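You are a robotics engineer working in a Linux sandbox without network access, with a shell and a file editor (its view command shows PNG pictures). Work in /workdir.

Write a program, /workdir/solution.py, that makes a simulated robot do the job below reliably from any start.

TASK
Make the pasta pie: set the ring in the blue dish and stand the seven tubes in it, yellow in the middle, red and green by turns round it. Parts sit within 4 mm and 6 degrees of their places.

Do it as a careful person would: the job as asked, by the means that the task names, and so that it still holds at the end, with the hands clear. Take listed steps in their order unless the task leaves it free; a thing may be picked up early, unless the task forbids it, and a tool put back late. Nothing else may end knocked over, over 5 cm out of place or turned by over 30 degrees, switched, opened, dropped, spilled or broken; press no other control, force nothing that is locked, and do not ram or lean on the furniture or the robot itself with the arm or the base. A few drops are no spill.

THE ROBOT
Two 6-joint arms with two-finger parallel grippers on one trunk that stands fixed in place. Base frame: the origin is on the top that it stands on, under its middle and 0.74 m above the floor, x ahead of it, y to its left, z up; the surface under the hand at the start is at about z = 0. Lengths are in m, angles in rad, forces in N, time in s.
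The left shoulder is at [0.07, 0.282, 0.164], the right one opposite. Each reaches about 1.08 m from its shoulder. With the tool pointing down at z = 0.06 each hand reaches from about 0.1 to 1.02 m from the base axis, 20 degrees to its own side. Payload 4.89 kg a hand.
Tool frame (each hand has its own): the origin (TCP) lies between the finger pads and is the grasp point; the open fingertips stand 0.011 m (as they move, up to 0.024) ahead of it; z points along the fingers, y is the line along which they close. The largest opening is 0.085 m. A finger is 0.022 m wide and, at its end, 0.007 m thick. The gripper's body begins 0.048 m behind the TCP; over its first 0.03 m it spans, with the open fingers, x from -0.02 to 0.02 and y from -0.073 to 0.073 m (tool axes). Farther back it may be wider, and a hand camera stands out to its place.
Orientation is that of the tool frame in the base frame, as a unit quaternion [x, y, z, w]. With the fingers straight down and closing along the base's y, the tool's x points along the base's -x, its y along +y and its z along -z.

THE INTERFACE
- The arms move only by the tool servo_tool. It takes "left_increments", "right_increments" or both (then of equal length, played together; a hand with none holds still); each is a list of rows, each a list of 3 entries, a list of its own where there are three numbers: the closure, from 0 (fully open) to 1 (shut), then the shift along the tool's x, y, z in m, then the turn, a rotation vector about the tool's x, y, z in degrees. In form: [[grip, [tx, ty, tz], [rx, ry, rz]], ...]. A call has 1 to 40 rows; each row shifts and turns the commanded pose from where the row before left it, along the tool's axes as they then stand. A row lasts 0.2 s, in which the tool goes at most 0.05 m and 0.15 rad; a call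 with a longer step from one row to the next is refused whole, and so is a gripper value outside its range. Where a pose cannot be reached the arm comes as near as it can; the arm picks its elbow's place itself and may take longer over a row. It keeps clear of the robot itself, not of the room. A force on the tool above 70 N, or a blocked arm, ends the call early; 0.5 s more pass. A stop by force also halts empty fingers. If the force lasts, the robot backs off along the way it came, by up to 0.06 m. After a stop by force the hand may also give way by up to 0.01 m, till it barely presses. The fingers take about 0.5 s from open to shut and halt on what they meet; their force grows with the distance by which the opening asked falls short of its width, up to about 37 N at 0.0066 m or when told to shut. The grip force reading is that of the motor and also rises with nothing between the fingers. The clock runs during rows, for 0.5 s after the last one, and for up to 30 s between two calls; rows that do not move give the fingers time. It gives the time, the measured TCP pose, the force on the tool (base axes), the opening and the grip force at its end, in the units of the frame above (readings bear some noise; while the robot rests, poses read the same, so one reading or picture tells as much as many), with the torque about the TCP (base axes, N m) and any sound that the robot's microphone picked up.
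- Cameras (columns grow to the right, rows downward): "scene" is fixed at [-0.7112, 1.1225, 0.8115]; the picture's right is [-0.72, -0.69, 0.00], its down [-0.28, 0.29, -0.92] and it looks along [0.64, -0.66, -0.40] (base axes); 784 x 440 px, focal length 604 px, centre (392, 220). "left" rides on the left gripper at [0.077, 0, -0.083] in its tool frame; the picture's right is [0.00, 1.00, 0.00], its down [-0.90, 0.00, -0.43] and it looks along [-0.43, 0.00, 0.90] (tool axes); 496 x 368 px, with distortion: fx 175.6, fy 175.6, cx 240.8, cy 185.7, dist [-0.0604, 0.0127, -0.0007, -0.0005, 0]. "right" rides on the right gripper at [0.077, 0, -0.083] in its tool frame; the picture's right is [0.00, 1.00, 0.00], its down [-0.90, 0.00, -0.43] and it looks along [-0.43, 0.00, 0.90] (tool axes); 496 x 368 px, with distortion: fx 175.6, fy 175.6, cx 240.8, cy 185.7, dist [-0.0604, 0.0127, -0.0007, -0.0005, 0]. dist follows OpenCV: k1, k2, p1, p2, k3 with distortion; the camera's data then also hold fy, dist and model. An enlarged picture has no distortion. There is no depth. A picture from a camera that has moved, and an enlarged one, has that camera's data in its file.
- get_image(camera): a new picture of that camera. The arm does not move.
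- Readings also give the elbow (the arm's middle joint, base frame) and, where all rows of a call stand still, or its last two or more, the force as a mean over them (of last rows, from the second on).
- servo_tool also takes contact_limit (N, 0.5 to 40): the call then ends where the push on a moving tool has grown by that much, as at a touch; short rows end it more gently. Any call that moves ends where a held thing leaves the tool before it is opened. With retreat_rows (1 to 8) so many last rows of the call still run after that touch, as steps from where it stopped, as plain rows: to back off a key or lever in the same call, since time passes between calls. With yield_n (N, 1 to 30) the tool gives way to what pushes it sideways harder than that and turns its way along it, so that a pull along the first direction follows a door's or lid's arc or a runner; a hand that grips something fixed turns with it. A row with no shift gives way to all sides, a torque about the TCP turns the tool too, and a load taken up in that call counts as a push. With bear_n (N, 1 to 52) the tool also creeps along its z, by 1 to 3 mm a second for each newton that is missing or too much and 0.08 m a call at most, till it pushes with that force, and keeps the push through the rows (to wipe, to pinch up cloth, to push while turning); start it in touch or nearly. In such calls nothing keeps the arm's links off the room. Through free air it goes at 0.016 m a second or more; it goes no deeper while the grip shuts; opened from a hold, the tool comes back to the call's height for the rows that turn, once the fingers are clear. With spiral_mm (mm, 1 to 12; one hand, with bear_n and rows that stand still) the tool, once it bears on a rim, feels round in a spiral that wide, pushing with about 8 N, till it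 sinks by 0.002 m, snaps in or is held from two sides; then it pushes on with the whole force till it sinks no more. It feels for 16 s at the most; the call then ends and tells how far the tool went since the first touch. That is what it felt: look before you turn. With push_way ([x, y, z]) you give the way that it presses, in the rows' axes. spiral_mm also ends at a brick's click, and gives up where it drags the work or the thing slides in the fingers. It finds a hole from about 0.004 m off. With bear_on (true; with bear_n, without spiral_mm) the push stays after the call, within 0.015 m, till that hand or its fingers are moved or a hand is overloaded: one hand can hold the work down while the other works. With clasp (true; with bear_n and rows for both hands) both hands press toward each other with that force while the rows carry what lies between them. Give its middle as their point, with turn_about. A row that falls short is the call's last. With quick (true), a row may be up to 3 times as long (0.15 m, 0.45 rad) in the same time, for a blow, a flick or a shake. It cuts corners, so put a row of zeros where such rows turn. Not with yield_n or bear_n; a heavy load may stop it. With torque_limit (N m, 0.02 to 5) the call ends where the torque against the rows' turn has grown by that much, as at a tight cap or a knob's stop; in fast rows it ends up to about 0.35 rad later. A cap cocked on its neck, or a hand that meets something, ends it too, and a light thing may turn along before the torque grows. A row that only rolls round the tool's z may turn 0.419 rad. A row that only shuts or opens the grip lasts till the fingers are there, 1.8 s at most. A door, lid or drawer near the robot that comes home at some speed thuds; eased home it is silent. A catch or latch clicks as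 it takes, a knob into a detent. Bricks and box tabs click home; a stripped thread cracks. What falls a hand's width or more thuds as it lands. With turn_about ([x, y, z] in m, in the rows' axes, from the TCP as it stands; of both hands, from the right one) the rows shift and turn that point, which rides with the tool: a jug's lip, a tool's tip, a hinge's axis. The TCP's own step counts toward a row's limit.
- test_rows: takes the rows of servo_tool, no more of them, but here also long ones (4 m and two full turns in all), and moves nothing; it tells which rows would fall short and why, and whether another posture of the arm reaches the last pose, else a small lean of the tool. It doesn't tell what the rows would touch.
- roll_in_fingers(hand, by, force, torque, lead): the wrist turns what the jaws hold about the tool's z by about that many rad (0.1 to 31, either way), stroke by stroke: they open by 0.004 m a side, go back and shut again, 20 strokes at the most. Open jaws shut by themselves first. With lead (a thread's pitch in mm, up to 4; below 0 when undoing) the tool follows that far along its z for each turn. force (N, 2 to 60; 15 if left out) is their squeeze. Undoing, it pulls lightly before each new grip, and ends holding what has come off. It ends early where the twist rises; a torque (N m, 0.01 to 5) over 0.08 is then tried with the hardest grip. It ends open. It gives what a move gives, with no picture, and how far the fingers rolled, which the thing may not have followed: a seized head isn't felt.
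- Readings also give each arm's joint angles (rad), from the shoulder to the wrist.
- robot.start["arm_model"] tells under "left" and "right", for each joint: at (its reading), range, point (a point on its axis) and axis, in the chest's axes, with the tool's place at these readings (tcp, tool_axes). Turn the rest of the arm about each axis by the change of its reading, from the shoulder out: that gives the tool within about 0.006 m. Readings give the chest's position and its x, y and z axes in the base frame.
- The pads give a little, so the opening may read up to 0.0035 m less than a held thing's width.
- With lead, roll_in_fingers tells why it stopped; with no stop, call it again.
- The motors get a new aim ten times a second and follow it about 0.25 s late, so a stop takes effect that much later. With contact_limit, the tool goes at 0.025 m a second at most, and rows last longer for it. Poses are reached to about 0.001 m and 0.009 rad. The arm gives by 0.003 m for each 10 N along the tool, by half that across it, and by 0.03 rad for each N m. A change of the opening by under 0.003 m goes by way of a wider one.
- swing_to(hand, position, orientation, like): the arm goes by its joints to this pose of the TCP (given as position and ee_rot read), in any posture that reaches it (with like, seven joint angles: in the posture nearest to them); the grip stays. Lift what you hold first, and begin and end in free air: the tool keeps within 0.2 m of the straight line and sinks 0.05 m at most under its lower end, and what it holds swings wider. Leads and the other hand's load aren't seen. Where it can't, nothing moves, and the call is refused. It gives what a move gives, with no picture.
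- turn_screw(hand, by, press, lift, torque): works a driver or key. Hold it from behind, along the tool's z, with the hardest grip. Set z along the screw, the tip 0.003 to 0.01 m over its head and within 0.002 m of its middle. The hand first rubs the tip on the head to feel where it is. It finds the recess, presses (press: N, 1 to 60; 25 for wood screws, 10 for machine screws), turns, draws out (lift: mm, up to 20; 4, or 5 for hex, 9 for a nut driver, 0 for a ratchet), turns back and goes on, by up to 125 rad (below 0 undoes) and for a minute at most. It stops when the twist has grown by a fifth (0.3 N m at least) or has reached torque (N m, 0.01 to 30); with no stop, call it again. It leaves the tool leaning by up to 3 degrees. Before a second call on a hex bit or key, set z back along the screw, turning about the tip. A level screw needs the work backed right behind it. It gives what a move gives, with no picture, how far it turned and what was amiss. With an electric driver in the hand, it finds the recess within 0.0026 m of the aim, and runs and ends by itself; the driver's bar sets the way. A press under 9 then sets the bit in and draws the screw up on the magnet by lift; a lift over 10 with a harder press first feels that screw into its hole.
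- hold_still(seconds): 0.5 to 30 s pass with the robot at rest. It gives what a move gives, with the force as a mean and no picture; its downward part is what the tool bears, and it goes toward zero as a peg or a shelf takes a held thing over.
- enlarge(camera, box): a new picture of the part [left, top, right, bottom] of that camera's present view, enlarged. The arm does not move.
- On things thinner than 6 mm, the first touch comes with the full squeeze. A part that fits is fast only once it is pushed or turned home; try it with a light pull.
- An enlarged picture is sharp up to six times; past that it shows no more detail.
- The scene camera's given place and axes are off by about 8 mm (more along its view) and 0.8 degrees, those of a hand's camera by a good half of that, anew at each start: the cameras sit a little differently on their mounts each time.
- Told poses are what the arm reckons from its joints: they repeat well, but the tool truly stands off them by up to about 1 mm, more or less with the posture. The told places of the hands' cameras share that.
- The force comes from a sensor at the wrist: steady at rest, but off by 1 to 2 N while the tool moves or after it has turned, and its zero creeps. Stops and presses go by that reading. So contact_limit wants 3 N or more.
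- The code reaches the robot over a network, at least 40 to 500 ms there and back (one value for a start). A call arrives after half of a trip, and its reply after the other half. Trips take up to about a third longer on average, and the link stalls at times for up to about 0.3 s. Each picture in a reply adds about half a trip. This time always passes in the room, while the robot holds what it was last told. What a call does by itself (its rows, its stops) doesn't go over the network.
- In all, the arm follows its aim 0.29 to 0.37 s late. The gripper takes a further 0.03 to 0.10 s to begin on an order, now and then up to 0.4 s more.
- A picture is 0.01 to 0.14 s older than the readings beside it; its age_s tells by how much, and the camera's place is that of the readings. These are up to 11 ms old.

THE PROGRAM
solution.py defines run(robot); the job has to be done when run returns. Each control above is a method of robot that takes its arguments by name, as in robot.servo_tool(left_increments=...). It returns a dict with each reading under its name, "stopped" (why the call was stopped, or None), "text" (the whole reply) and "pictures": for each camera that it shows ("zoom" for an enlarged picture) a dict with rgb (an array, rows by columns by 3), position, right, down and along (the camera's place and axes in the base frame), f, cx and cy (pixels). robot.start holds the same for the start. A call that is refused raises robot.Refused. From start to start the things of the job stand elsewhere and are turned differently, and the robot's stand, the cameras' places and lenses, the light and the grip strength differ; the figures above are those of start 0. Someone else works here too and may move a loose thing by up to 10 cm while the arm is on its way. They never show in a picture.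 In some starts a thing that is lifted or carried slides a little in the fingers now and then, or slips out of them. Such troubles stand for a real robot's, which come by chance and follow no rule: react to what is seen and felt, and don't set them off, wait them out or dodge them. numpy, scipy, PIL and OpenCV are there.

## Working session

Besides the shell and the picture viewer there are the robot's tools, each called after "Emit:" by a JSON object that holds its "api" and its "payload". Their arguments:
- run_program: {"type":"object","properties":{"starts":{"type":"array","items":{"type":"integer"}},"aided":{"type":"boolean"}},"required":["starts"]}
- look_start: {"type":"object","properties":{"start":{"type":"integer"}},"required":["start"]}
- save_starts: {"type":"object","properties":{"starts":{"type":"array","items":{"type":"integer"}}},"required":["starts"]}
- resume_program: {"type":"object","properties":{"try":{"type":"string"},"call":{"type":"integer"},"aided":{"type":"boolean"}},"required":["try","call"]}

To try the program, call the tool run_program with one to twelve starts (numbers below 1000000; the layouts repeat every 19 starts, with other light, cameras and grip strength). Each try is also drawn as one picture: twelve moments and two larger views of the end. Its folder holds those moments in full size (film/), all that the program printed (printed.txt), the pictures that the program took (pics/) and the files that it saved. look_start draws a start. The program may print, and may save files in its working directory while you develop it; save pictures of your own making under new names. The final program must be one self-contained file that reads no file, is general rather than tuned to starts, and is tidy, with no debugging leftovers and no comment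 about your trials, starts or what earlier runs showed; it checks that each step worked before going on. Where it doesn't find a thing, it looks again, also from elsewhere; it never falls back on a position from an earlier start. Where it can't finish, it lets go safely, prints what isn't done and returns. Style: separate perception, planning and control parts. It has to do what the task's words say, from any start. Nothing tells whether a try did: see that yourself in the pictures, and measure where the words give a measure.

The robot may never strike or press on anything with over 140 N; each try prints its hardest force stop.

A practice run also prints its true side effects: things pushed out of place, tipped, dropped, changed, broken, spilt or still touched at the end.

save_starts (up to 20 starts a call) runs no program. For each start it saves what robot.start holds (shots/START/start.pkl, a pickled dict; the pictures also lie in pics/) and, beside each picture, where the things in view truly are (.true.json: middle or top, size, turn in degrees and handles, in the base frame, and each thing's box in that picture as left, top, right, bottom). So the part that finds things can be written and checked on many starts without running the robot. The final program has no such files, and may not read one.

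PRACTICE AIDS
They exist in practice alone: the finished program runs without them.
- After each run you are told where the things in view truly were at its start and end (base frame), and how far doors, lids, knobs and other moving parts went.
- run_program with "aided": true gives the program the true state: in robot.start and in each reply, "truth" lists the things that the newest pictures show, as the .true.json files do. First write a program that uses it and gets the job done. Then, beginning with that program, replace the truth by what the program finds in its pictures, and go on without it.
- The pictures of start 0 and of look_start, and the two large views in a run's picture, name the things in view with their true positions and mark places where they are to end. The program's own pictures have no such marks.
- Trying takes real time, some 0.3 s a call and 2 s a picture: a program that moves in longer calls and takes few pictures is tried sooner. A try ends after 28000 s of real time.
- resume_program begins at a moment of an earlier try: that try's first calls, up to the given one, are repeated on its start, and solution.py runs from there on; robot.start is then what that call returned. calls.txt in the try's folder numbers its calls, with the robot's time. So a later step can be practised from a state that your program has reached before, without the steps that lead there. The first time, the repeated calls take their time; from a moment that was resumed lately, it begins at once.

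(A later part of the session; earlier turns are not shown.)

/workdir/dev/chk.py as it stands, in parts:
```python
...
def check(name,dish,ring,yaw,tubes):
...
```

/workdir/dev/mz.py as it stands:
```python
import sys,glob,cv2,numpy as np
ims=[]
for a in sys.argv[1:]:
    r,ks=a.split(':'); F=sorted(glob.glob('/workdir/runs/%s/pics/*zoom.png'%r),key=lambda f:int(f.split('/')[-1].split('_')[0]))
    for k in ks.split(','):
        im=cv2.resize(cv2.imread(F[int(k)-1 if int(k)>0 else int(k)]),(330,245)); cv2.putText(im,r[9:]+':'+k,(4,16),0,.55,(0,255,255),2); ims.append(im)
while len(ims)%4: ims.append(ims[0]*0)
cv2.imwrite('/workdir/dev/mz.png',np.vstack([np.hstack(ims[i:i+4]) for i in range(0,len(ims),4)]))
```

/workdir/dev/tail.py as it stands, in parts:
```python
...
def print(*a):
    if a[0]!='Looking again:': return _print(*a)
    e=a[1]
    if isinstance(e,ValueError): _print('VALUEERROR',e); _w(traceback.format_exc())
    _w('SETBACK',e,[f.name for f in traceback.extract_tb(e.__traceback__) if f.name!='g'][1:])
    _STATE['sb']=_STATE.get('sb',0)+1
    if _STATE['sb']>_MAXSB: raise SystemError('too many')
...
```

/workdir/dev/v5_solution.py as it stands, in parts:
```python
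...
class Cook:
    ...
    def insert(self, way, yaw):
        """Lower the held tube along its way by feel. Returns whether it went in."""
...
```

Emit:
{"api": "run_program", "payload": {"starts": [412,413,414,415,416,417,418,50123,61877,734021,845566,990017]}}

```text
start 412: the program ran to its end; ended at 971 s after 596 calls; force stops 0; side effects: none; picture: runs/039_start412/film.png
truly, at the start (base frame, m): baking ring middle [0.486, 0.413, 0.017], turned 135.0 degrees; filled pasta tube middle [0.23, -0.249, 0.015], turned -179.0 degrees; filled pasta tube middle [0.278, 0.238, 0.034], turned -50.0 degrees; filled pasta tube middle [0.436, 0.209, 0.024], turned 137.0 degrees; filled pasta tube middle [0.353, -0.091, 0.024], turned -144.0 degrees; filled pasta tube middle [0.243, 0.084, 0.015], turned 138.0 degrees; filled pasta tube middle [0.247, -0.111, 0.034], turned -82.0 degrees; filled pasta tube middle [0.189, -0.254, 0.015], turned -177.0 degrees; leaflet middle [0.587, 0.102, 0.133], turned -90.0 degrees; iron pie dish middle [0.355, 0.011, 0.009], turned -90.0 degrees; floured board middle [0.217, -0.147, 0.005], turned -82.0 degrees; floured board middle [0.297, 0.206, 0.005], turned -59.0 degrees
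truly, at the end (base frame, m): baking ring middle [0.353, 0.006, 0.025], turned -110.0 degrees; filled pasta tube middle [0.355, 0.012, 0.032], turned -167.0 degrees; filled pasta tube middle [0.328, -0.004, 0.032], turned -74.0 degrees; filled pasta tube middle [0.381, 0.027, 0.032], turned 102.0 degrees; filled pasta tube middle [0.382, -0.004, 0.032], turned -169.0 degrees; filled pasta tube middle [0.329, 0.027, 0.032], turned -46.0 degrees; filled pasta tube middle [0.355, 0.042, 0.032], turned -62.0 degrees; filled pasta tube middle [0.355, -0.019, 0.032], turned -147.0 degrees; leaflet middle [0.586, 0.07, 0.133], turned -88.0 degrees; floured board middle [0.297, 0.206, 0.005], turned -59.0 degrees; floured board middle [0.216, -0.147, 0.005], turned -82.0 degrees
Looking again: the fingers do not hold what they should
Looking again: the thing does not sit in the fingers as it should
Looking again: the fingers do not hold what they should
Looking again: stopped in row 12 (left hand): the held thing left the tool; the commanded pose is now the measured one
Looking again: stopped in row 17 (left hand): the held thing left the tool; the commanded pose is now the measured one
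The pasta pie is made.

start 413: the program ran to its end; ended at 751 s after 381 calls; force stops 0; side effects: none; picture: runs/039_start413/film.png
truly, at the start (base frame, m): baking ring middle [0.255, 0.43, 0.017], turned -149.0 degrees; filled pasta tube middle [0.305, -0.202, 0.034], turned -86.0 degrees; filled pasta tube middle [0.014, 0.236, 0.024], turned 46.0 degrees; filled pasta tube middle [0.257, 0.164, 0.034], turned -135.0 degrees; filled pasta tube middle [0.253, -0.132, 0.034], turned -144.0 degrees; filled pasta tube middle [0.218, 0.231, 0.034], turned 35.0 degrees; filled pasta tube middle [0.326, -0.144, 0.034], turned -161.0 degrees; filled pasta tube middle [0.062, -0.07, 0.024], turned 66.0 degrees; leaflet middle [0.498, 0.034, 0.133], turned -102.0 degrees; iron pie dish middle [0.255, 0.011, 0.009], turned -90.0 degrees
truly, at the end (base frame, m): baking ring middle [0.253, 0.006, 0.025], turned -111.0 degrees; filled pasta tube middle [0.254, 0.011, 0.032], turned -51.0 degrees; filled pasta tube middle [0.228, -0.004, 0.032], turned 62.0 degrees; filled pasta tube middle [0.281, 0.027, 0.032], turned -145.0 degrees; filled pasta tube middle [0.255, 0.042, 0.032], turned -123.0 degrees; filled pasta tube middle [0.228, 0.026, 0.032], turned 25.0 degrees; filled pasta tube middle [0.281, -0.005, 0.032], turned -121.0 degrees; filled pasta tube middle [0.254, -0.019, 0.032], turned 50.0 degrees; leaflet middle [0.498, 0.034, 0.133], turned -102.0 degrees; floured board middle [0.268, -0.172, 0.005], turned -86.0 degrees; floured board middle [0.228, 0.18, 0.005], turned -90.0 degrees
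The pasta pie is made.

start 414: the program ran to its end; ended at 489 s after 325 calls; force stops 0; side effects: none; picture: runs/039_start414/film.png
truly, at the start (base frame, m): baking ring middle [0.268, 0.293, 0.017], turned -133.0 degrees; filled pasta tube middle [0.559, -0.304, 0.024], turned 170.0 degrees; filled pasta tube middle [0.438, 0.028, 0.024], turned -44.0 degrees; filled pasta tube middle [0.325, -0.264, 0.034], turned 151.0 degrees; filled pasta tube middle [0.405, -0.347, 0.024], turned -98.0 degrees; filled pasta tube middle [0.454, -0.269, 0.024], turned -143.0 degrees; leaflet middle [0.61, 0.018, 0.133], turned -80.0 degrees; floured board middle [0.314, 0.095, 0.005], turned -82.0 degrees; iron pie dish middle [0.355, -0.089, 0.009], turned -90.0 degrees; floured board middle [0.308, -0.234, 0.005], turned -94.0 degrees
truly, at the end (base frame, m): baking ring middle [0.353, -0.095, 0.025], turned -110.0 degrees; filled pasta tube middle [0.355, -0.089, 0.032], turned -161.0 degrees; filled pasta tube middle [0.382, -0.104, 0.032], turned -95.0 degrees; filled pasta tube middle [0.381, -0.074, 0.032], turned -54.0 degrees; filled pasta tube middle [0.328, -0.104, 0.032], turned 163.0 degrees; filled pasta tube middle [0.355, -0.121, 0.032], turned 116.0 degrees; filled pasta tube middle [0.355, -0.059, 0.032], turned -92.0 degrees; filled pasta tube middle [0.328, -0.073, 0.032], turned -114.0 degrees; floured board middle [0.308, -0.234, 0.005], turned -94.0 degrees; iron pie dish middle [0.355, -0.089, 0.009], turned -90.0 degrees; floured board middle [0.314, 0.095, 0.005], turned -82.0 degrees; leaflet middle [0.61, 0.018, 0.133], turned -80.0 degrees
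The pasta pie is made.

start 415: the program ran to its end; ended at 646 s after 388 calls; force stops 0; side effects: none; picture: runs/039_start415/film.png
truly, at the start (base frame, m): baking ring middle [0.425, 0.347, 0.017], turned -171.0 degrees; filled pasta tube middle [0.458, -0.323, 0.015], turned 98.0 degrees; filled pasta tube middle [0.189, 0.178, 0.024], turned 76.0 degrees; filled pasta tube middle [0.404, 0.071, 0.015], turned 9.0 degrees; filled pasta tube middle [0.305, -0.187, 0.034], turned 63.0 degrees; filled pasta tube middle [0.113, -0.027, 0.024], turned 141.0 degrees; filled pasta tube middle [0.43, -0.176, 0.015], turned 100.0 degrees; filled pasta tube middle [0.152, -0.13, 0.024], turned 13.0 degrees; leaflet middle [0.569, -0.03, 0.133], turned -91.0 degrees; floured board middle [0.34, -0.238, 0.005], turned -74.0 degrees; iron pie dish middle [0.305, -0.039, 0.009], turned -90.0 degrees; floured board middle [0.346, 0.162, 0.005], turned -80.0 degrees
truly, at the end (base frame, m): baking ring middle [0.303, -0.045, 0.025], turned -110.0 degrees; filled pasta tube middle [0.306, -0.038, 0.032], turned 36.0 degrees; filled pasta tube middle [0.304, -0.008, 0.032], turned 6.0 degrees; filled pasta tube middle [0.304, -0.07, 0.032], turned -13.0 degrees; filled pasta tube middle [0.332, -0.054, 0.032], turned 53.0 degrees; filled pasta tube middle [0.278, -0.024, 0.032], turned 32.0 degrees; filled pasta tube middle [0.277, -0.053, 0.032], turned 37.0 degrees; filled pasta tube middle [0.331, -0.023, 0.032], turned 33.0 degrees; floured board middle [0.34, -0.238, 0.005], turned -74.0 degrees; floured board middle [0.346, 0.162, 0.005], turned -80.0 degrees; leaflet middle [0.569, -0.03, 0.133], turned -91.0 degrees
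The pasta pie is made.

start 416: the program ran to its end; ended at 604 s after 337 calls; force stops 0; side effects: none; picture: runs/039_start416/film.png
truly, at the start (base frame, m): baking ring middle [0.289, 0.282, 0.017], turned -106.0 degrees; filled pasta tube middle [0.491, -0.344, 0.024], turned -173.0 degrees; filled pasta tube middle [0.364, 0.109, 0.034], turned -92.0 degrees; filled pasta tube middle [0.455, -0.123, 0.024], turned -30.0 degrees; filled pasta tube middle [0.344, -0.203, 0.034], turned 76.0 degrees; filled pasta tube middle [0.394, 0.056, 0.034], turned -128.0 degrees; filled pasta tube middle [0.459, -0.22, 0.024], turned -67.0 degrees; filled pasta tube middle [0.179, -0.232, 0.024], turned 167.0 degrees; leaflet middle [0.609, -0.061, 0.133], turned -86.0 degrees; floured board middle [0.355, -0.264, 0.005], turned -90.0 degrees; iron pie dish middle [0.355, -0.089, 0.009], turned -90.0 degrees; floured board middle [0.397, 0.076, 0.005], turned -92.0 degrees
truly, at the end (base frame, m): baking ring middle [0.352, -0.095, 0.025], turned -110.0 degrees; filled pasta tube middle [0.354, -0.089, 0.032], turned -127.0 degrees; filled pasta tube middle [0.383, -0.105, 0.032], turned -132.0 degrees; filled pasta tube middle [0.327, -0.073, 0.032], turned 25.0 degrees; filled pasta tube middle [0.355, -0.058, 0.032], turned 96.0 degrees; filled pasta tube middle [0.382, -0.074, 0.032], turned -138.0 degrees; filled pasta tube middle [0.328, -0.105, 0.032], turned -49.0 degrees; filled pasta tube middle [0.355, -0.119, 0.032], turned -178.0 degrees; floured board middle [0.355, -0.264, 0.005], turned -90.0 degrees; leaflet middle [0.609, -0.061, 0.133], turned -86.0 degrees; iron pie dish middle [0.355, -0.089, 0.009], turned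 -90.0 degrees; floured board middle [0.397, 0.076, 0.005], turned -92.0 degrees
The pasta pie is made.

start 417: the program ran to its end; ended at 599 s after 338 calls; force stops 0; side effects: none; picture: runs/039_start417/film.png
truly, at the start (base frame, m): baking ring middle [0.261, 0.346, 0.017], turned -45.0 degrees; filled pasta tube middle [0.478, -0.201, 0.015], turned -92.0 degrees; filled pasta tube middle [0.235, 0.092, 0.024], turned -32.0 degrees; filled pasta tube middle [0.428, 0.102, 0.034], turned -94.0 degrees; filled pasta tube middle [0.333, -0.16, 0.034], turned -94.0 degrees; filled pasta tube middle [0.351, 0.081, 0.034], turned -67.0 degrees; filled pasta tube middle [0.403, -0.165, 0.034], turned -94.0 degrees; leaflet middle [0.604, -0.06, 0.133], turned -88.0 degrees; floured board middle [0.395, 0.136, 0.005], turned -94.0 degrees; floured board middle [0.365, -0.194, 0.005], turned -94.0 degrees; iron pie dish middle [0.355, -0.039, 0.009], turned -90.0 degrees
truly, at the end (base frame, m): baking ring middle [0.353, -0.045, 0.025], turned -109.0 degrees; filled pasta tube middle [0.354, -0.039, 0.032], turned -90.0 degrees; filled pasta tube middle [0.328, -0.055, 0.032], turned -53.0 degrees; filled pasta tube middle [0.381, -0.022, 0.032], turned -105.0 degrees; filled pasta tube middle [0.381, -0.054, 0.032], turned -104.0 degrees; filled pasta tube middle [0.326, -0.024, 0.032], turned -27.0 degrees; filled pasta tube middle [0.355, -0.008, 0.032], turned -89.0 degrees; filled pasta tube middle [0.355, -0.069, 0.032], turned 51.0 degrees; floured board middle [0.365, -0.194, 0.005], turned -94.0 degrees; floured board middle [0.395, 0.136, 0.005], turned -94.0 degrees; leaflet middle [0.604, -0.06, 0.133], turned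 -88.0 degrees; iron pie dish middle [0.355, -0.039, 0.009], turned -90.0 degrees
The pasta pie is made.

start 418: the program ran to its end; ended at 521 s after 329 calls; force stops 0; side effects: none; picture: runs/039_start418/film.png
truly, at the start (base frame, m): baking ring middle [0.314, 0.337, 0.017], turned -62.0 degrees; filled pasta tube middle [0.432, -0.274, 0.034], turned 38.0 degrees; filled pasta tube middle [0.426, 0.208, 0.024], turned -54.0 degrees; filled pasta tube middle [0.436, 0.087, 0.024], turned 171.0 degrees; filled pasta tube middle [0.265, -0.26, 0.024], turned -78.0 degrees; filled pasta tube middle [0.297, 0.064, 0.034], turned -177.0 degrees; filled pasta tube middle [0.409, -0.206, 0.034], turned 39.0 degrees; filled pasta tube middle [0.289, -0.362, 0.024], turned 166.0 degrees; leaflet middle [0.64, -0.119, 0.133], turned -87.0 degrees; floured board middle [0.413, -0.237, 0.005], turned -84.0 degrees; iron pie dish middle [0.355, -0.089, 0.009], turned -90.0 degrees
truly, at the end (base frame, m): baking ring middle [0.352, -0.095, 0.025], turned -111.0 degrees; filled pasta tube middle [0.354, -0.089, 0.032], turned 65.0 degrees; filled pasta tube middle [0.38, -0.106, 0.032], turned -109.0 degrees; filled pasta tube middle [0.381, -0.075, 0.032], turned 153.0 degrees; filled pasta tube middle [0.327, -0.104, 0.032], turned -62.0 degrees; filled pasta tube middle [0.328, -0.074, 0.032], turned -122.0 degrees; filled pasta tube middle [0.355, -0.059, 0.032], turned 43.0 degrees; filled pasta tube middle [0.352, -0.121, 0.032], turned -138.0 degrees; floured board middle [0.413, -0.237, 0.005], turned -84.0 degrees; leaflet middle [0.64, -0.119, 0.133], turned -87.0 degrees; iron pie dish middle [0.355, -0.089, 0.009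], turned -90.0 degrees; floured board middle [0.315, 0.076, 0.005], turned -88.0 degrees
The pasta pie is made.

start 50123: the program ran to its end; ended at 506 s after 318 calls; force stops 0; side effects: none; picture: runs/039_start50123/film.png
truly, at the start (base frame, m): baking ring middle [0.351, 0.245, 0.017], turned 79.0 degrees; filled pasta tube middle [0.401, -0.389, 0.024], turned -48.0 degrees; filled pasta tube middle [0.317, 0.097, 0.034], turned 46.0 degrees; filled pasta tube middle [0.433, 0.02, 0.024], turned 158.0 degrees; filled pasta tube middle [0.345, -0.286, 0.034], turned 121.0 degrees; filled pasta tube middle [0.244, 0.067, 0.034], turned 171.0 degrees; filled pasta tube middle [0.498, -0.29, 0.024], turned 175.0 degrees; filled pasta tube middle [0.441, -0.333, 0.024], turned -2.0 degrees; leaflet middle [0.622, -0.023, 0.133], turned -83.0 degrees; floured board middle [0.307, 0.081, 0.005], turned -90.0 degrees; floured board middle [0.332, -0.255, 0.005], turned -97.0 degrees; iron pie dish middle [0.355, -0.089, 0.009], turned -90.0 degrees
truly, at the end (base frame, m): baking ring middle [0.353, -0.094, 0.025], turned -111.0 degrees; filled pasta tube middle [0.354, -0.088, 0.032], turned -4.0 degrees; filled pasta tube middle [0.382, -0.105, 0.032], turned 7.0 degrees; filled pasta tube middle [0.381, -0.074, 0.032], turned 149.0 degrees; filled pasta tube middle [0.328, -0.104, 0.032], turned 153.0 degrees; filled pasta tube middle [0.328, -0.073, 0.032], turned 142.0 degrees; filled pasta tube middle [0.356, -0.057, 0.032], turned 164.0 degrees; filled pasta tube middle [0.353, -0.12, 0.032], turned 52.0 degrees; floured board middle [0.332, -0.255, 0.005], turned -97.0 degrees; iron pie dish middle [0.355, -0.089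, 0.009], turned -90.0 degrees; leaflet middle [0.622, -0.023, 0.133], turned -83.0 degrees; floured board middle [0.307, 0.081, 0.005], turned -90.0 degrees
The pasta pie is made.

start 61877: the program ran to its end; ended at 741 s after 386 calls; force stops 0; side effects: none; picture: runs/039_start61877/film.png
truly, at the start (base frame, m): baking ring middle [0.486, 0.413, 0.017], turned 135.0 degrees; filled pasta tube middle [0.23, -0.249, 0.015], turned -179.0 degrees; filled pasta tube middle [0.278, 0.238, 0.034], turned -50.0 degrees; filled pasta tube middle [0.436, 0.209, 0.024], turned 137.0 degrees; filled pasta tube middle [0.353, -0.091, 0.024], turned -144.0 degrees; filled pasta tube middle [0.243, 0.084, 0.015], turned 138.0 degrees; filled pasta tube middle [0.247, -0.111, 0.034], turned -82.0 degrees; filled pasta tube middle [0.189, -0.254, 0.015], turned -177.0 degrees; leaflet middle [0.587, 0.102, 0.133], turned -90.0 degrees; iron pie dish middle [0.355, 0.011, 0.009], turned -90.0 degrees
truly, at the end (base frame, m): baking ring middle [0.354, 0.005, 0.025], turned -109.0 degrees; filled pasta tube middle [0.354, 0.011, 0.032], turned -123.0 degrees; filled pasta tube middle [0.328, -0.005, 0.032], turned -74.0 degrees; filled pasta tube middle [0.382, 0.027, 0.032], turned 112.0 degrees; filled pasta tube middle [0.382, -0.005, 0.032], turned -169.0 degrees; filled pasta tube middle [0.327, 0.026, 0.032], turned -35.0 degrees; filled pasta tube middle [0.354, 0.042, 0.032], turned -62.0 degrees; filled pasta tube middle [0.356, -0.021, 0.032], turned 16.0 degrees; leaflet middle [0.587, 0.102, 0.133], turned -90.0 degrees; floured board middle [0.297, 0.206, 0.005], turned -59.0 degrees; floured board middle [0.217, -0.147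, 0.005], turned -82.0 degrees
The pasta pie is made.

start 734021: the program ran to its end; ended at 887 s after 441 calls; force stops 0; side effects: none; picture: runs/039_start734021/film.png
truly, at the start (base frame, m): baking ring middle [0.486, 0.413, 0.017], turned 135.0 degrees; filled pasta tube middle [0.23, -0.249, 0.015], turned -179.0 degrees; filled pasta tube middle [0.278, 0.238, 0.034], turned -50.0 degrees; filled pasta tube middle [0.436, 0.209, 0.024], turned 137.0 degrees; filled pasta tube middle [0.353, -0.091, 0.024], turned -144.0 degrees; filled pasta tube middle [0.243, 0.084, 0.015], turned 138.0 degrees; filled pasta tube middle [0.247, -0.111, 0.034], turned -82.0 degrees; filled pasta tube middle [0.189, -0.254, 0.015], turned -177.0 degrees; leaflet middle [0.587, 0.102, 0.133], turned -90.0 degrees; floured board middle [0.297, 0.206, 0.005], turned -59.0 degrees; iron pie dish middle [0.355, 0.011, 0.009], turned -90.0 degrees
truly, at the end (base frame, m): baking ring middle [0.353, 0.006, 0.025], turned -109.0 degrees; filled pasta tube middle [0.355, 0.012, 0.032], turned -118.0 degrees; filled pasta tube middle [0.328, -0.004, 0.032], turned -73.0 degrees; filled pasta tube middle [0.382, 0.027, 0.032], turned 112.0 degrees; filled pasta tube middle [0.383, -0.003, 0.032], turned -170.0 degrees; filled pasta tube middle [0.327, 0.026, 0.032], turned -47.0 degrees; filled pasta tube middle [0.355, 0.042, 0.032], turned -62.0 degrees; filled pasta tube middle [0.355, -0.019, 0.032], turned -109.0 degrees; leaflet middle [0.587, 0.102, 0.133], turned -90.0 degrees; floured board middle [0.297, 0.206, 0.005], turned -59.0 degrees; floured board middle [0.217, -0.147, 0.005], turned -82.0 degrees
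The pasta pie is made.

start 845566: the program ran to its end; ended at 800 s after 418 calls; force stops 0; side effects: none; picture: runs/039_start845566/film.png
truly, at the start (base frame, m): baking ring middle [0.191, 0.171, 0.017], turned 5.0 degrees; filled pasta tube middle [0.317, -0.377, 0.024], turned -167.0 degrees; filled pasta tube middle [0.368, 0.228, 0.015], turned -10.0 degrees; filled pasta tube middle [0.444, 0.126, 0.034], turned -153.0 degrees; filled pasta tube middle [0.298, -0.16, 0.034], turned 101.0 degrees; filled pasta tube middle [0.37, 0.123, 0.034], turned 91.0 degrees; filled pasta tube middle [0.318, -0.215, 0.034], turned -178.0 degrees; filled pasta tube middle [0.318, -0.313, 0.024], turned 24.0 degrees; leaflet middle [0.612, -0.036, 0.133], turned -93.0 degrees; floured board middle [0.377, 0.116, 0.005], turned -94.0 degrees; floured board middle [0.296, -0.203, 0.005], turned -86.0 degrees; iron pie dish middle [0.355, -0.039, 0.009], turned -90.0 degrees
truly, at the end (base frame, m): baking ring middle [0.353, -0.045, 0.025], turned -111.0 degrees; filled pasta tube middle [0.355, -0.038, 0.032], turned -100.0 degrees; filled pasta tube middle [0.328, -0.054, 0.032], turned -37.0 degrees; filled pasta tube middle [0.327, -0.023, 0.032], turned -160.0 degrees; filled pasta tube middle [0.382, -0.055, 0.032], turned 111.0 degrees; filled pasta tube middle [0.382, -0.025, 0.032], turned 86.0 degrees; filled pasta tube middle [0.355, -0.008, 0.032], turned 157.0 degrees; filled pasta tube middle [0.355, -0.071, 0.032], turned 84.0 degrees; floured board middle [0.296, -0.203, 0.005], turned -86.0 degrees; floured board middle [0.377, 0.116, 0.005], turned -94.0 degrees; leaflet middle [0.612, -0.036, 0.133], turned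 -93.0 degrees; iron pie dish middle [0.355, -0.039, 0.009], turned -90.0 degrees
Looking again: the fingers do not hold what they should
The pasta pie is made.

start 990017: the program ran to its end; ended at 679 s after 476 calls; force stops 0; side effects: none; picture: runs/039_start990017/film.png
truly, at the start (base frame, m): baking ring middle [0.304, 0.29, 0.017], turned -44.0 degrees; filled pasta tube middle [0.26, -0.341, 0.024], turned 78.0 degrees; filled pasta tube middle [0.263, 0.161, 0.034], turned 81.0 degrees; filled pasta tube middle [0.351, -0.028, 0.024], turned 108.0 degrees; filled pasta tube middle [0.2, -0.225, 0.034], turned -98.0 degrees; filled pasta tube middle [0.137, -0.098, 0.024], turned 95.0 degrees; filled pasta tube middle [0.264, -0.215, 0.024], turned -50.0 degrees; filled pasta tube middle [0.179, -0.331, 0.034], turned 159.0 degrees; leaflet middle [0.522, -0.084, 0.133], turned -83.0 degrees; floured board middle [0.275, 0.108, 0.005], turned -98.0 degrees
truly, at the end (base frame, m): baking ring middle [0.253, -0.095, 0.025], turned -108.0 degrees; filled pasta tube middle [0.255, -0.089, 0.032], turned 100.0 degrees; filled pasta tube middle [0.23, -0.105, 0.032], turned 59.0 degrees; filled pasta tube middle [0.281, -0.073, 0.032], turned 103.0 degrees; filled pasta tube middle [0.255, -0.058, 0.032], turned -88.0 degrees; filled pasta tube middle [0.226, -0.073, 0.032], turned 165.0 degrees; filled pasta tube middle [0.281, -0.103, 0.032], turned -76.0 degrees; filled pasta tube middle [0.256, -0.12, 0.032], turned -129.0 degrees; leaflet middle [0.522, -0.084, 0.133], turned -83.0 degrees; floured board middle [0.275, 0.108, 0.005], turned -98.0 degrees
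Looking again: the fingers do not hold what they should
The pasta pie is made.
```

View /workdir/runs/039_start412/film.png

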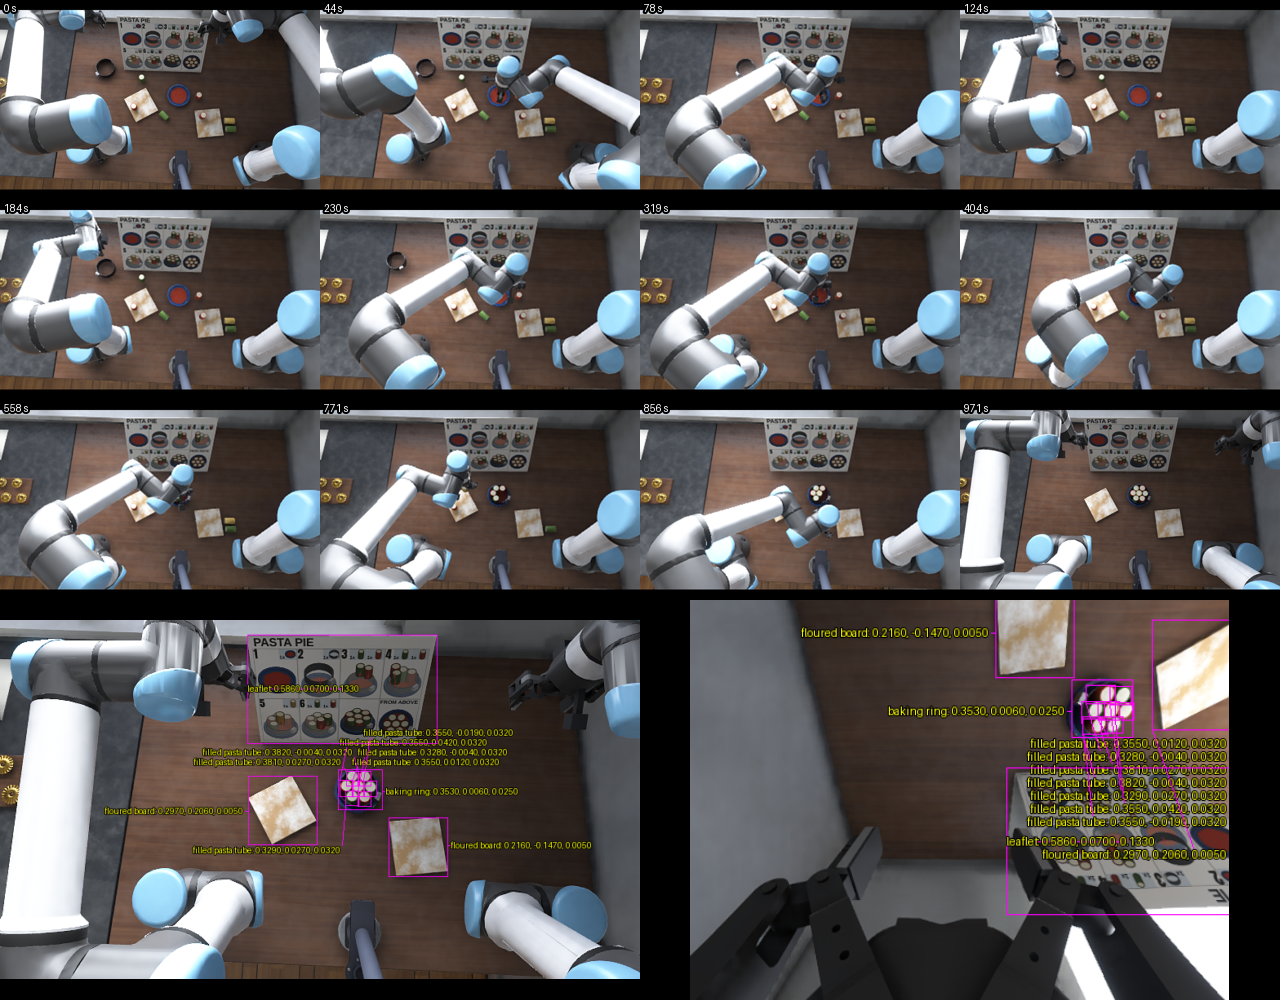

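```bash
cd /workdir; python3 - <<'EOF'
import sys; sys.path.insert(0,'dev')
from chk import check
check(412,(.355,.011),(353,6),-110,[355,12,328,-4,381,27,382,-4,329,27,355,42,355,-19])
check(413,(.255,.011),(253,6),-111,[254,11,228,-4,281,27,255,42,228,26,281,-5,254,-19])
check(414,(.355,-.089),(353,-95),-110,[355,-89,382,-104,381,-74,328,-104,355,-121,355,-59,328,-73])
check(415,(.305,-.039),(303,-45),-110,[306,-38,304,-8,304,-70,332,-54,278,-24,277,-53,331,-23])
check(416,(.355,-.089),(352,-95),-110,[354,-89,383,-105,327,-73,355,-58,382,-74,328,-105,355,-119])
check(417,(.355,-.039),(353,-45),-109,[354,-39,328,-55,381,-22,381,-54,326,-24,355,-8,355,-69])
check(418,(.355,-.089),(352,-95),-111,[354,-89,380,-106,381,-75,327,-104,328,-74,355,-59,352,-121])
check(50123,(.355,-.089),(353,-94),-111,[354,-88,382,-105,381,-74,328,-104,328,-73,356,-57,353,-120])
check(61877,(.355,.011),(354,5),-109,[354,11,328,-5,382,27,382,-5,327,26,354,42,356,-21])
check(734021,(.355,.011),(353,6),-109,[355,12,328,-4,382,27,383,-3,327,26,355,42,355,-19])
check(845566,(.355,-.039),(353,-45),-111,[355,-38,328,-54,327,-23,382,-55,382,-25,355,-8,355,-71])
check(990017,(.255,-.089),(253,-95),-108,[255,-89,230,-105,281,-73,255,-58,226,-73,281,-103,256,-120])
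L=[l.split() for l in open('runs/039_start412/calls.txt')]
k=0;o=[]
for i,p in enumerate(L):
    if p[3]=='enlarge': k+=1; o.append(f'[{k}@{int(float(p[1]))}]')
    elif p[3]=='servo_tool': o.append('%.1f'%(float(p[1])-float(L[i-1][1])))
print(' '.join(o))
EOF
```

```text
412 places 7 worst tube 1.0 mm ring 0.9 mm yaw err 0
413 places 7 worst tube 1.4 mm ring 0.9 mm yaw err -1
414 places 7 worst tube 1.0 mm ring 0.2 mm yaw err 0
415 places 7 worst tube 1.9 mm ring 0.2 mm yaw err 0
416 places 7 worst tube 1.3 mm ring 0.8 mm yaw err 0
417 places 7 worst tube 2.2 mm ring 0.1 mm yaw err 1
418 places 7 worst tube 3.2 mm ring 0.8 mm yaw err -1
50123 places 7 worst tube 2.0 mm ring 0.9 mm yaw err -1
61877 places 7 worst tube 1.4 mm ring 1.1 mm yaw err 1
734021 places 7 worst tube 1.9 mm ring 1.0 mm yaw err 1
845566 places 7 worst tube 1.5 mm ring 0.3 mm yaw err -1
990017 places 7 worst tube 2.2 mm ring 0.1 mm yaw err 2
-969.0 1.4 3.1 [1@6] [2@6] 2.5 [3@9] [4@9] 3.3 [5@12] [6@12] 3.3 [7@16] [8@16] 3.5 4.0 [9@25] 1.7 [10@27] 1.8 [11@29] 5.6 [12@34] 8.8 [13@43] 5.0 [14@49] 4.4 5.1 [15@59] 1.7 [16@61] 2.3 [17@63] 5.6 [18@69] 8.8 [19@78] 5.0 [20@83] 1.3 [21@85] 1.4 [22@86] 3.1 [23@90] [24@91] 2.9 [25@94] [26@94] 3.3 [27@97] [28@98] 3.4 [29@101] [30@101] 2.8 4.5 [31@114] 1.4 [32@116] 7.2 1.5 3.8 2.7 1.4 2.0 1.4 6.4 [33@143] 1.3 [34@144] 3.2 [35@149] [36@149] 3.0 [37@152] [38@152] 3.4 [39@156] [40@156] 3.3 [41@159] [42@160] 2.7 4.6 [43@172] 1.3 [44@174] 7.1 1.6 3.7 2.8 1.3 1.8 7.1 [45@200] 4.5 4.2 3.4 1.4 1.7 1.3 4.6 [46@227] 1.3 [47@229] 3.2 [48@233] [49@233] 3.0 [50@236] [51@236] 3.4 [52@240] [53@240] 3.4 [54@243] [55@243] 2.8 5.0 [56@255] 1.4 [57@257] 6.0 1.5 3.8 2.7 1.3 1.8 4.9 [58@280] [59@280] 1.4 4.2 1.3 2.3 1.4 [60@291] 1.3 [61@292] 2.9 [62@301] [63@302] 1.1 1.4 2.9 2.8 1.3 2.2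 1.3 2.8 [64@319] 1.4 [65@320] 3.2 [66@324] [67@324] 3.0 [68@327] [69@327] 3.4 [70@331] [71@331] 3.3 [72@335] [73@335] 2.8 3.0 [74@349] [75@349] 1.1 1.6 2.9 2.8 1.3 1.8 2.5 [76@365] [77@365] 1.4 2.7 1.6 2.1 4.0 1.3 1.7 3.0 [78@383] 1.3 [79@384] 2.7 [80@394] [81@394] 1.2 1.3 3.0 2.7 1.4 1.7 2.5 [82@410] [83@410] 1.4 2.8 1.7 2.3 4.1 1.3 1.8 3.7 [84@429] 1.4 [85@431] 4.4 [86@440] [87@440] 1.1 1.3 2.6 2.7 1.6 1.7 2.5 [88@455] [89@455] 1.4 2.8 1.7 2.4 3.9 1.3 1.8 2.7 [90@473] 1.4 [91@475] 7.2 [92@487] [93@487] 2.3 1.4 4.3 2.8 1.3 2.4 7.2 4.1 2.9 1.4 1.7 5.8 [94@534] [95@535] 1.1 1.4 2.9 2.8 2.1 1.8 3.4 [96@552] [97@552] 1.4 2.8 1.7 2.4 4.1 1.5 1.7 1.6 [98@569] 1.3 [99@571] 2.5 3.0 [100@578] [101@578] 1.2 1.3 4.4 2.7 1.3 2.4 3.2 1.4 2.5 2.4 [102@607] 1.3 [103@609] 4.5 [104@614] 7.8 [105@622] 4.1 [106@627] [107@627] 3.0 [108@630] [109@630] 3.4 [110@634] [111@634] 3.4 [112@638] [113@638] 2.7 4.8 [114@651] [115@651] 1.2 1.5 4.3 2.8 1.4 1.8 7.4 4.3 3.2 1.4 1.7 5.2 [116@695] [117@696] 1.6 1.3 2.9 2.8 1.3 1.8 3.9 1.4 2.7 [118@717] 1.4 [119@719] 4.6 [120@724] 7.8 [121@732] 4.1 [122@737] [123@737] 2.9 [124@740] [125@740] 3.3 [126@744] [127@744] 3.3 [128@747] [129@747] 2.7 2.9 [130@757] [131@757] 1.2 1.5 2.5 2.8 2.2 1.7 2.3 [132@773] [133@773] 1.4 2.7 1.9 2.4 2.7 1.1 1.6 2.7 [134@790] 1.4 [135@791] 2.5 5.3 [136@802] [137@803] 1.1 1.4 4.3 2.7 1.6 2.3 6.3 4.1 3.0 1.4 1.7 2.6 4.8 [138@849] [139@849] 1.2 1.5 2.9 2.8 1.3 2.3 3.9 [140@866] [141@867] 1.4 2.8 1.7 2.3 2.8 1.3 1.6 5.3 [142@886] 1.3 [143@888] 4.6 [144@893] 7.8 [145@901] 2.3 1.7 3.6 3.1 3.1 1.5 5.4 [146@923] 1.4 [147@924] 2.9 [148@930] [149@930] 1.1 1.3 2.6 2.7 1.3 1.8 2.9 [150@945] [151@945] 1.4 2.6 1.7 2.3 2.6 1.3 1.5 2.6 [152@961] 1.3 [153@963] 3.8 2.7
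```

```bash
cd /workdir/dev; python3 mz.py 039_start412:31,32,43,44,45,56,57,58,39,40,52,53; ls ../runs/039_start412/film; awk '$2>170 && $2<232' ../runs/039_start412/calls.txt | tr '\n' ';'; cat tail.py; cat build.sh; cat tr.sh
```

```text
00_0s.png
01_44s.png
02_78s.png
03_124s.png
04_184s.png
05_230s.png
06_319s.png
07_404s.png
08_558s.png
09_771s.png
10_856s.png
11_971s.png
122 172.6 s servo_tool;123 172.7 s enlarge;124 172.9 s test_rows;125 174.2 s servo_tool;126 174.3 s enlarge;127 175.1 s test_rows;128 182.2 s servo_tool;129 183.8 s servo_tool;130 187.5 s servo_tool;131 190.3 s servo_tool;132 191.6 s servo_tool;133 193.4 s servo_tool;134 193.5 s test_rows;135 200.6 s servo_tool;136 200.7 s enlarge;137 206.2 s test_rows;138 210.7 s servo_tool;139 214.9 s servo_tool;140 218.3 s servo_tool;141 219.7 s servo_tool;142 221.4 s servo_tool;143 222.7 s servo_tool;144 222.8 s test_rows;145 227.4 s servo_tool;146 227.5 s enlarge;147 227.6 s test_rows;148 228.9 s servo_tool;149 229.0 s enlarge;150 229.8 s test_rows;

# ---- DEV TAIL ----
import pickle, time, traceback
_LOG=[]; _F=None; _STATE={'t':0,'n':0,'truth':None}
np.set_printoptions(precision=1,suppress=True,linewidth=200)
def _w(*a):
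    _F.write('%4d %6.1f '%(_STATE['n'],_STATE['t'])+' '.join(map(str,a))+'\n'); _F.flush()
def _d(x):
    if isinstance(x,Tube): return '%s%s t%.1f'%(x.colour[0],x.centre*1000,np.degrees(np.arccos(min(1,abs(x.axis[2])))))
    if isinstance(x,Ring): return 'ring%s b%.1f t%s'%(x.pose[:3,3]*1000,x.bearing/DEG,x.axis[:2]/DEG)
    if isinstance(x,Visit): return 'V(%s z%s x%s o%.0f c%.1f rp%.0f)'%(x.pose[:3,3]*1000,x.pose[:3,2],x.pose[:3,0],x.opening*1000,x.cost,x.rest_pitch/DEG)
    if isinstance(x,Hand): return x.side
    if isinstance(x,Scene): return 'table%s dish%s leaf%s %s boards%d\n        loose %s\n        in %s'%(_d(x.table),_d(x.dish),_d(x.leaflet),_d(x.ring),len(x.boards),_d(x.loose),_d(x.in_dish))
    if isinstance(x,np.ndarray): return str(x[:3,3]*1000) if x.shape==(4,4) else str(x*1000) if x.size<7 else '.'
    if isinstance(x,(list,tuple)): return '['+', '.join(_d(i) for i in x[:8])+']'
    if isinstance(x,View): return 'v%s'%getattr(x,'n','')
    if isinstance(x,float): return '%.4f'%x
    if isinstance(x,(str,int,bool,np.bool_,Exception)) or x is None: return str(x)
    return '.'
def _trace(owner,name,after=None):
    f=owner[name] if isinstance(owner,dict) else getattr(owner,name)
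    def g(*a,**k):
        t=time.process_time(); r=f(*a,**k)
        if name!='choose' or a[1]: _w(name,*[_d(x) for x in a if not isinstance(x,Cook)],'->',_d(r),after(*a) if after else '','(%.1fs)'%(time.process_time()-t) if time.process_time()-t>1 else ''); return r
    if isinstance(owner,dict): owner[name]=g
    else: setattr(owner,name,g)
class _Proxy:
    def __init__(s,r): s._r=r; s.start=r.start; s.Refused=r.Refused
    def __getattr__(s,n):
        def f(**k):
            _STATE['n']+=1
            r=getattr(s._r,n)(**k); _STATE['t']=r.get('time_s',_STATE['t'])
            if n=='enlarge': _STATE['pic']=r['pictures']['zoom']; _STATE['truth']=r.get('truth')
            ex={a:b for a,b in r.items() if not a.startswith(('left_','right_','chest','every','head')) and 'times;' not in a and 'stopped in' not in a and 'joints allow' not in a and a not in('text','truth','pictures','time_s') and b}
            if ex: _w('  !',n,str(ex)[:330])
            return r
        return f
_look=Hand.look
def _look2(self,box):
    v=_look(self,box); v.n=len(_LOG)
    who=[f.name for f in traceback.extract_stack() if hasattr(Cook,f.name)][-1]
    p=dict(_STATE['pic']); p['rgb']=None
    _LOG.append(dict(tag=who,call=_STATE['n'],hand=self.side,pose=self.pose,width=self.width,mount=self.mount.copy(),pic=p,truth=_STATE['truth']))
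    return v
Hand.look=_look2
for _n in ('read_table','read_pie','fit_ring','fit_dish','way_into'):
    if _n in globals(): _trace(globals(),_n)
for _n in ('approach','look_closely','choose','set_down'): _trace(Cook,_n)
_trace(Cook,'look_at_held',lambda c:_d(c.held))
for _n in ('feel_to','set_opening'): _trace(Hand,_n,lambda h,*a:'at%s w%.1f F%s'%(_d(h.pose),h.width*1000,h.reading[h.side+'_contact_force']))
_print=print
def print(*a):
    if a[0]!='Looking again:': return _print(*a)
    e=a[1]
    if isinstance(e,ValueError): _print('VALUEERROR',e); _w(traceback.format_exc())
    _w('SETBACK',e,[f.name for f in traceback.extract_tb(e.__traceback__) if f.name!='g'][1:])
    _STATE['sb']=_STATE.get('sb',0)+1
    if _STATE['sb']>_MAXSB: raise SystemError('too many')
_run=run
def run(robot):
    global _F
    _F=open('trace.txt','w')
    try: _run(_Proxy(robot))
    except Exception as e: _w(traceback.format_exc()); print('CRASH',repr(e)[:80])
    finally: pickle.dump(_LOG,open('log.pkl','wb')); print('setbacks',_STATE.get('sb',0))
#!/bin/sh
# build.sh [max setbacks]: with an argument, adds the dev tail
cd /workdir/dev
cat p0_common.py > ../solution.py; for p in p1_perception.py p2_planning.py p3_control.py; do printf '\n\n' >> ../solution.py; cat $p >> ../solution.py; done
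python3 - <<'P'
import re
s=open('/workdir/solution.py').read(); open('/workdir/solution.py','w').write(re.sub(r'\n{4,}','\n\n\n',s))
P
cp ../solution.py lib.py
if [ -n "$1" ]; then cat tail.py >> ../solution.py; echo "_MAXSB=$1" >> ../solution.py; fi
python3 -c "import ast;ast.parse(open('/workdir/solution.py').read())"
#!/bin/sh
# tr.sh RUN from to : compact trace between call numbers
awk -v a=$2 -v b=$3 '/^ *[0-9]+ +[0-9]+\.[0-9] /{n=$1} n>=a&&n<=b' /workdir/runs/$1/trace.txt | grep -vE "${4:-fit_dish|way_into|as was asked}" | sed 's/ \+/ /g; s/-> None at//; s/\[ /[/g; s/ \]/]/g; s/\. / /g; s/\.\]/]/g; s/ t0.0//g; s/table\[[^]]*\] //; s/leaf\[[^]]*\] //' | awk '/^ loose/{if($0==last)next; last=$0} {print}' | cut -c1-${W:-260}
```

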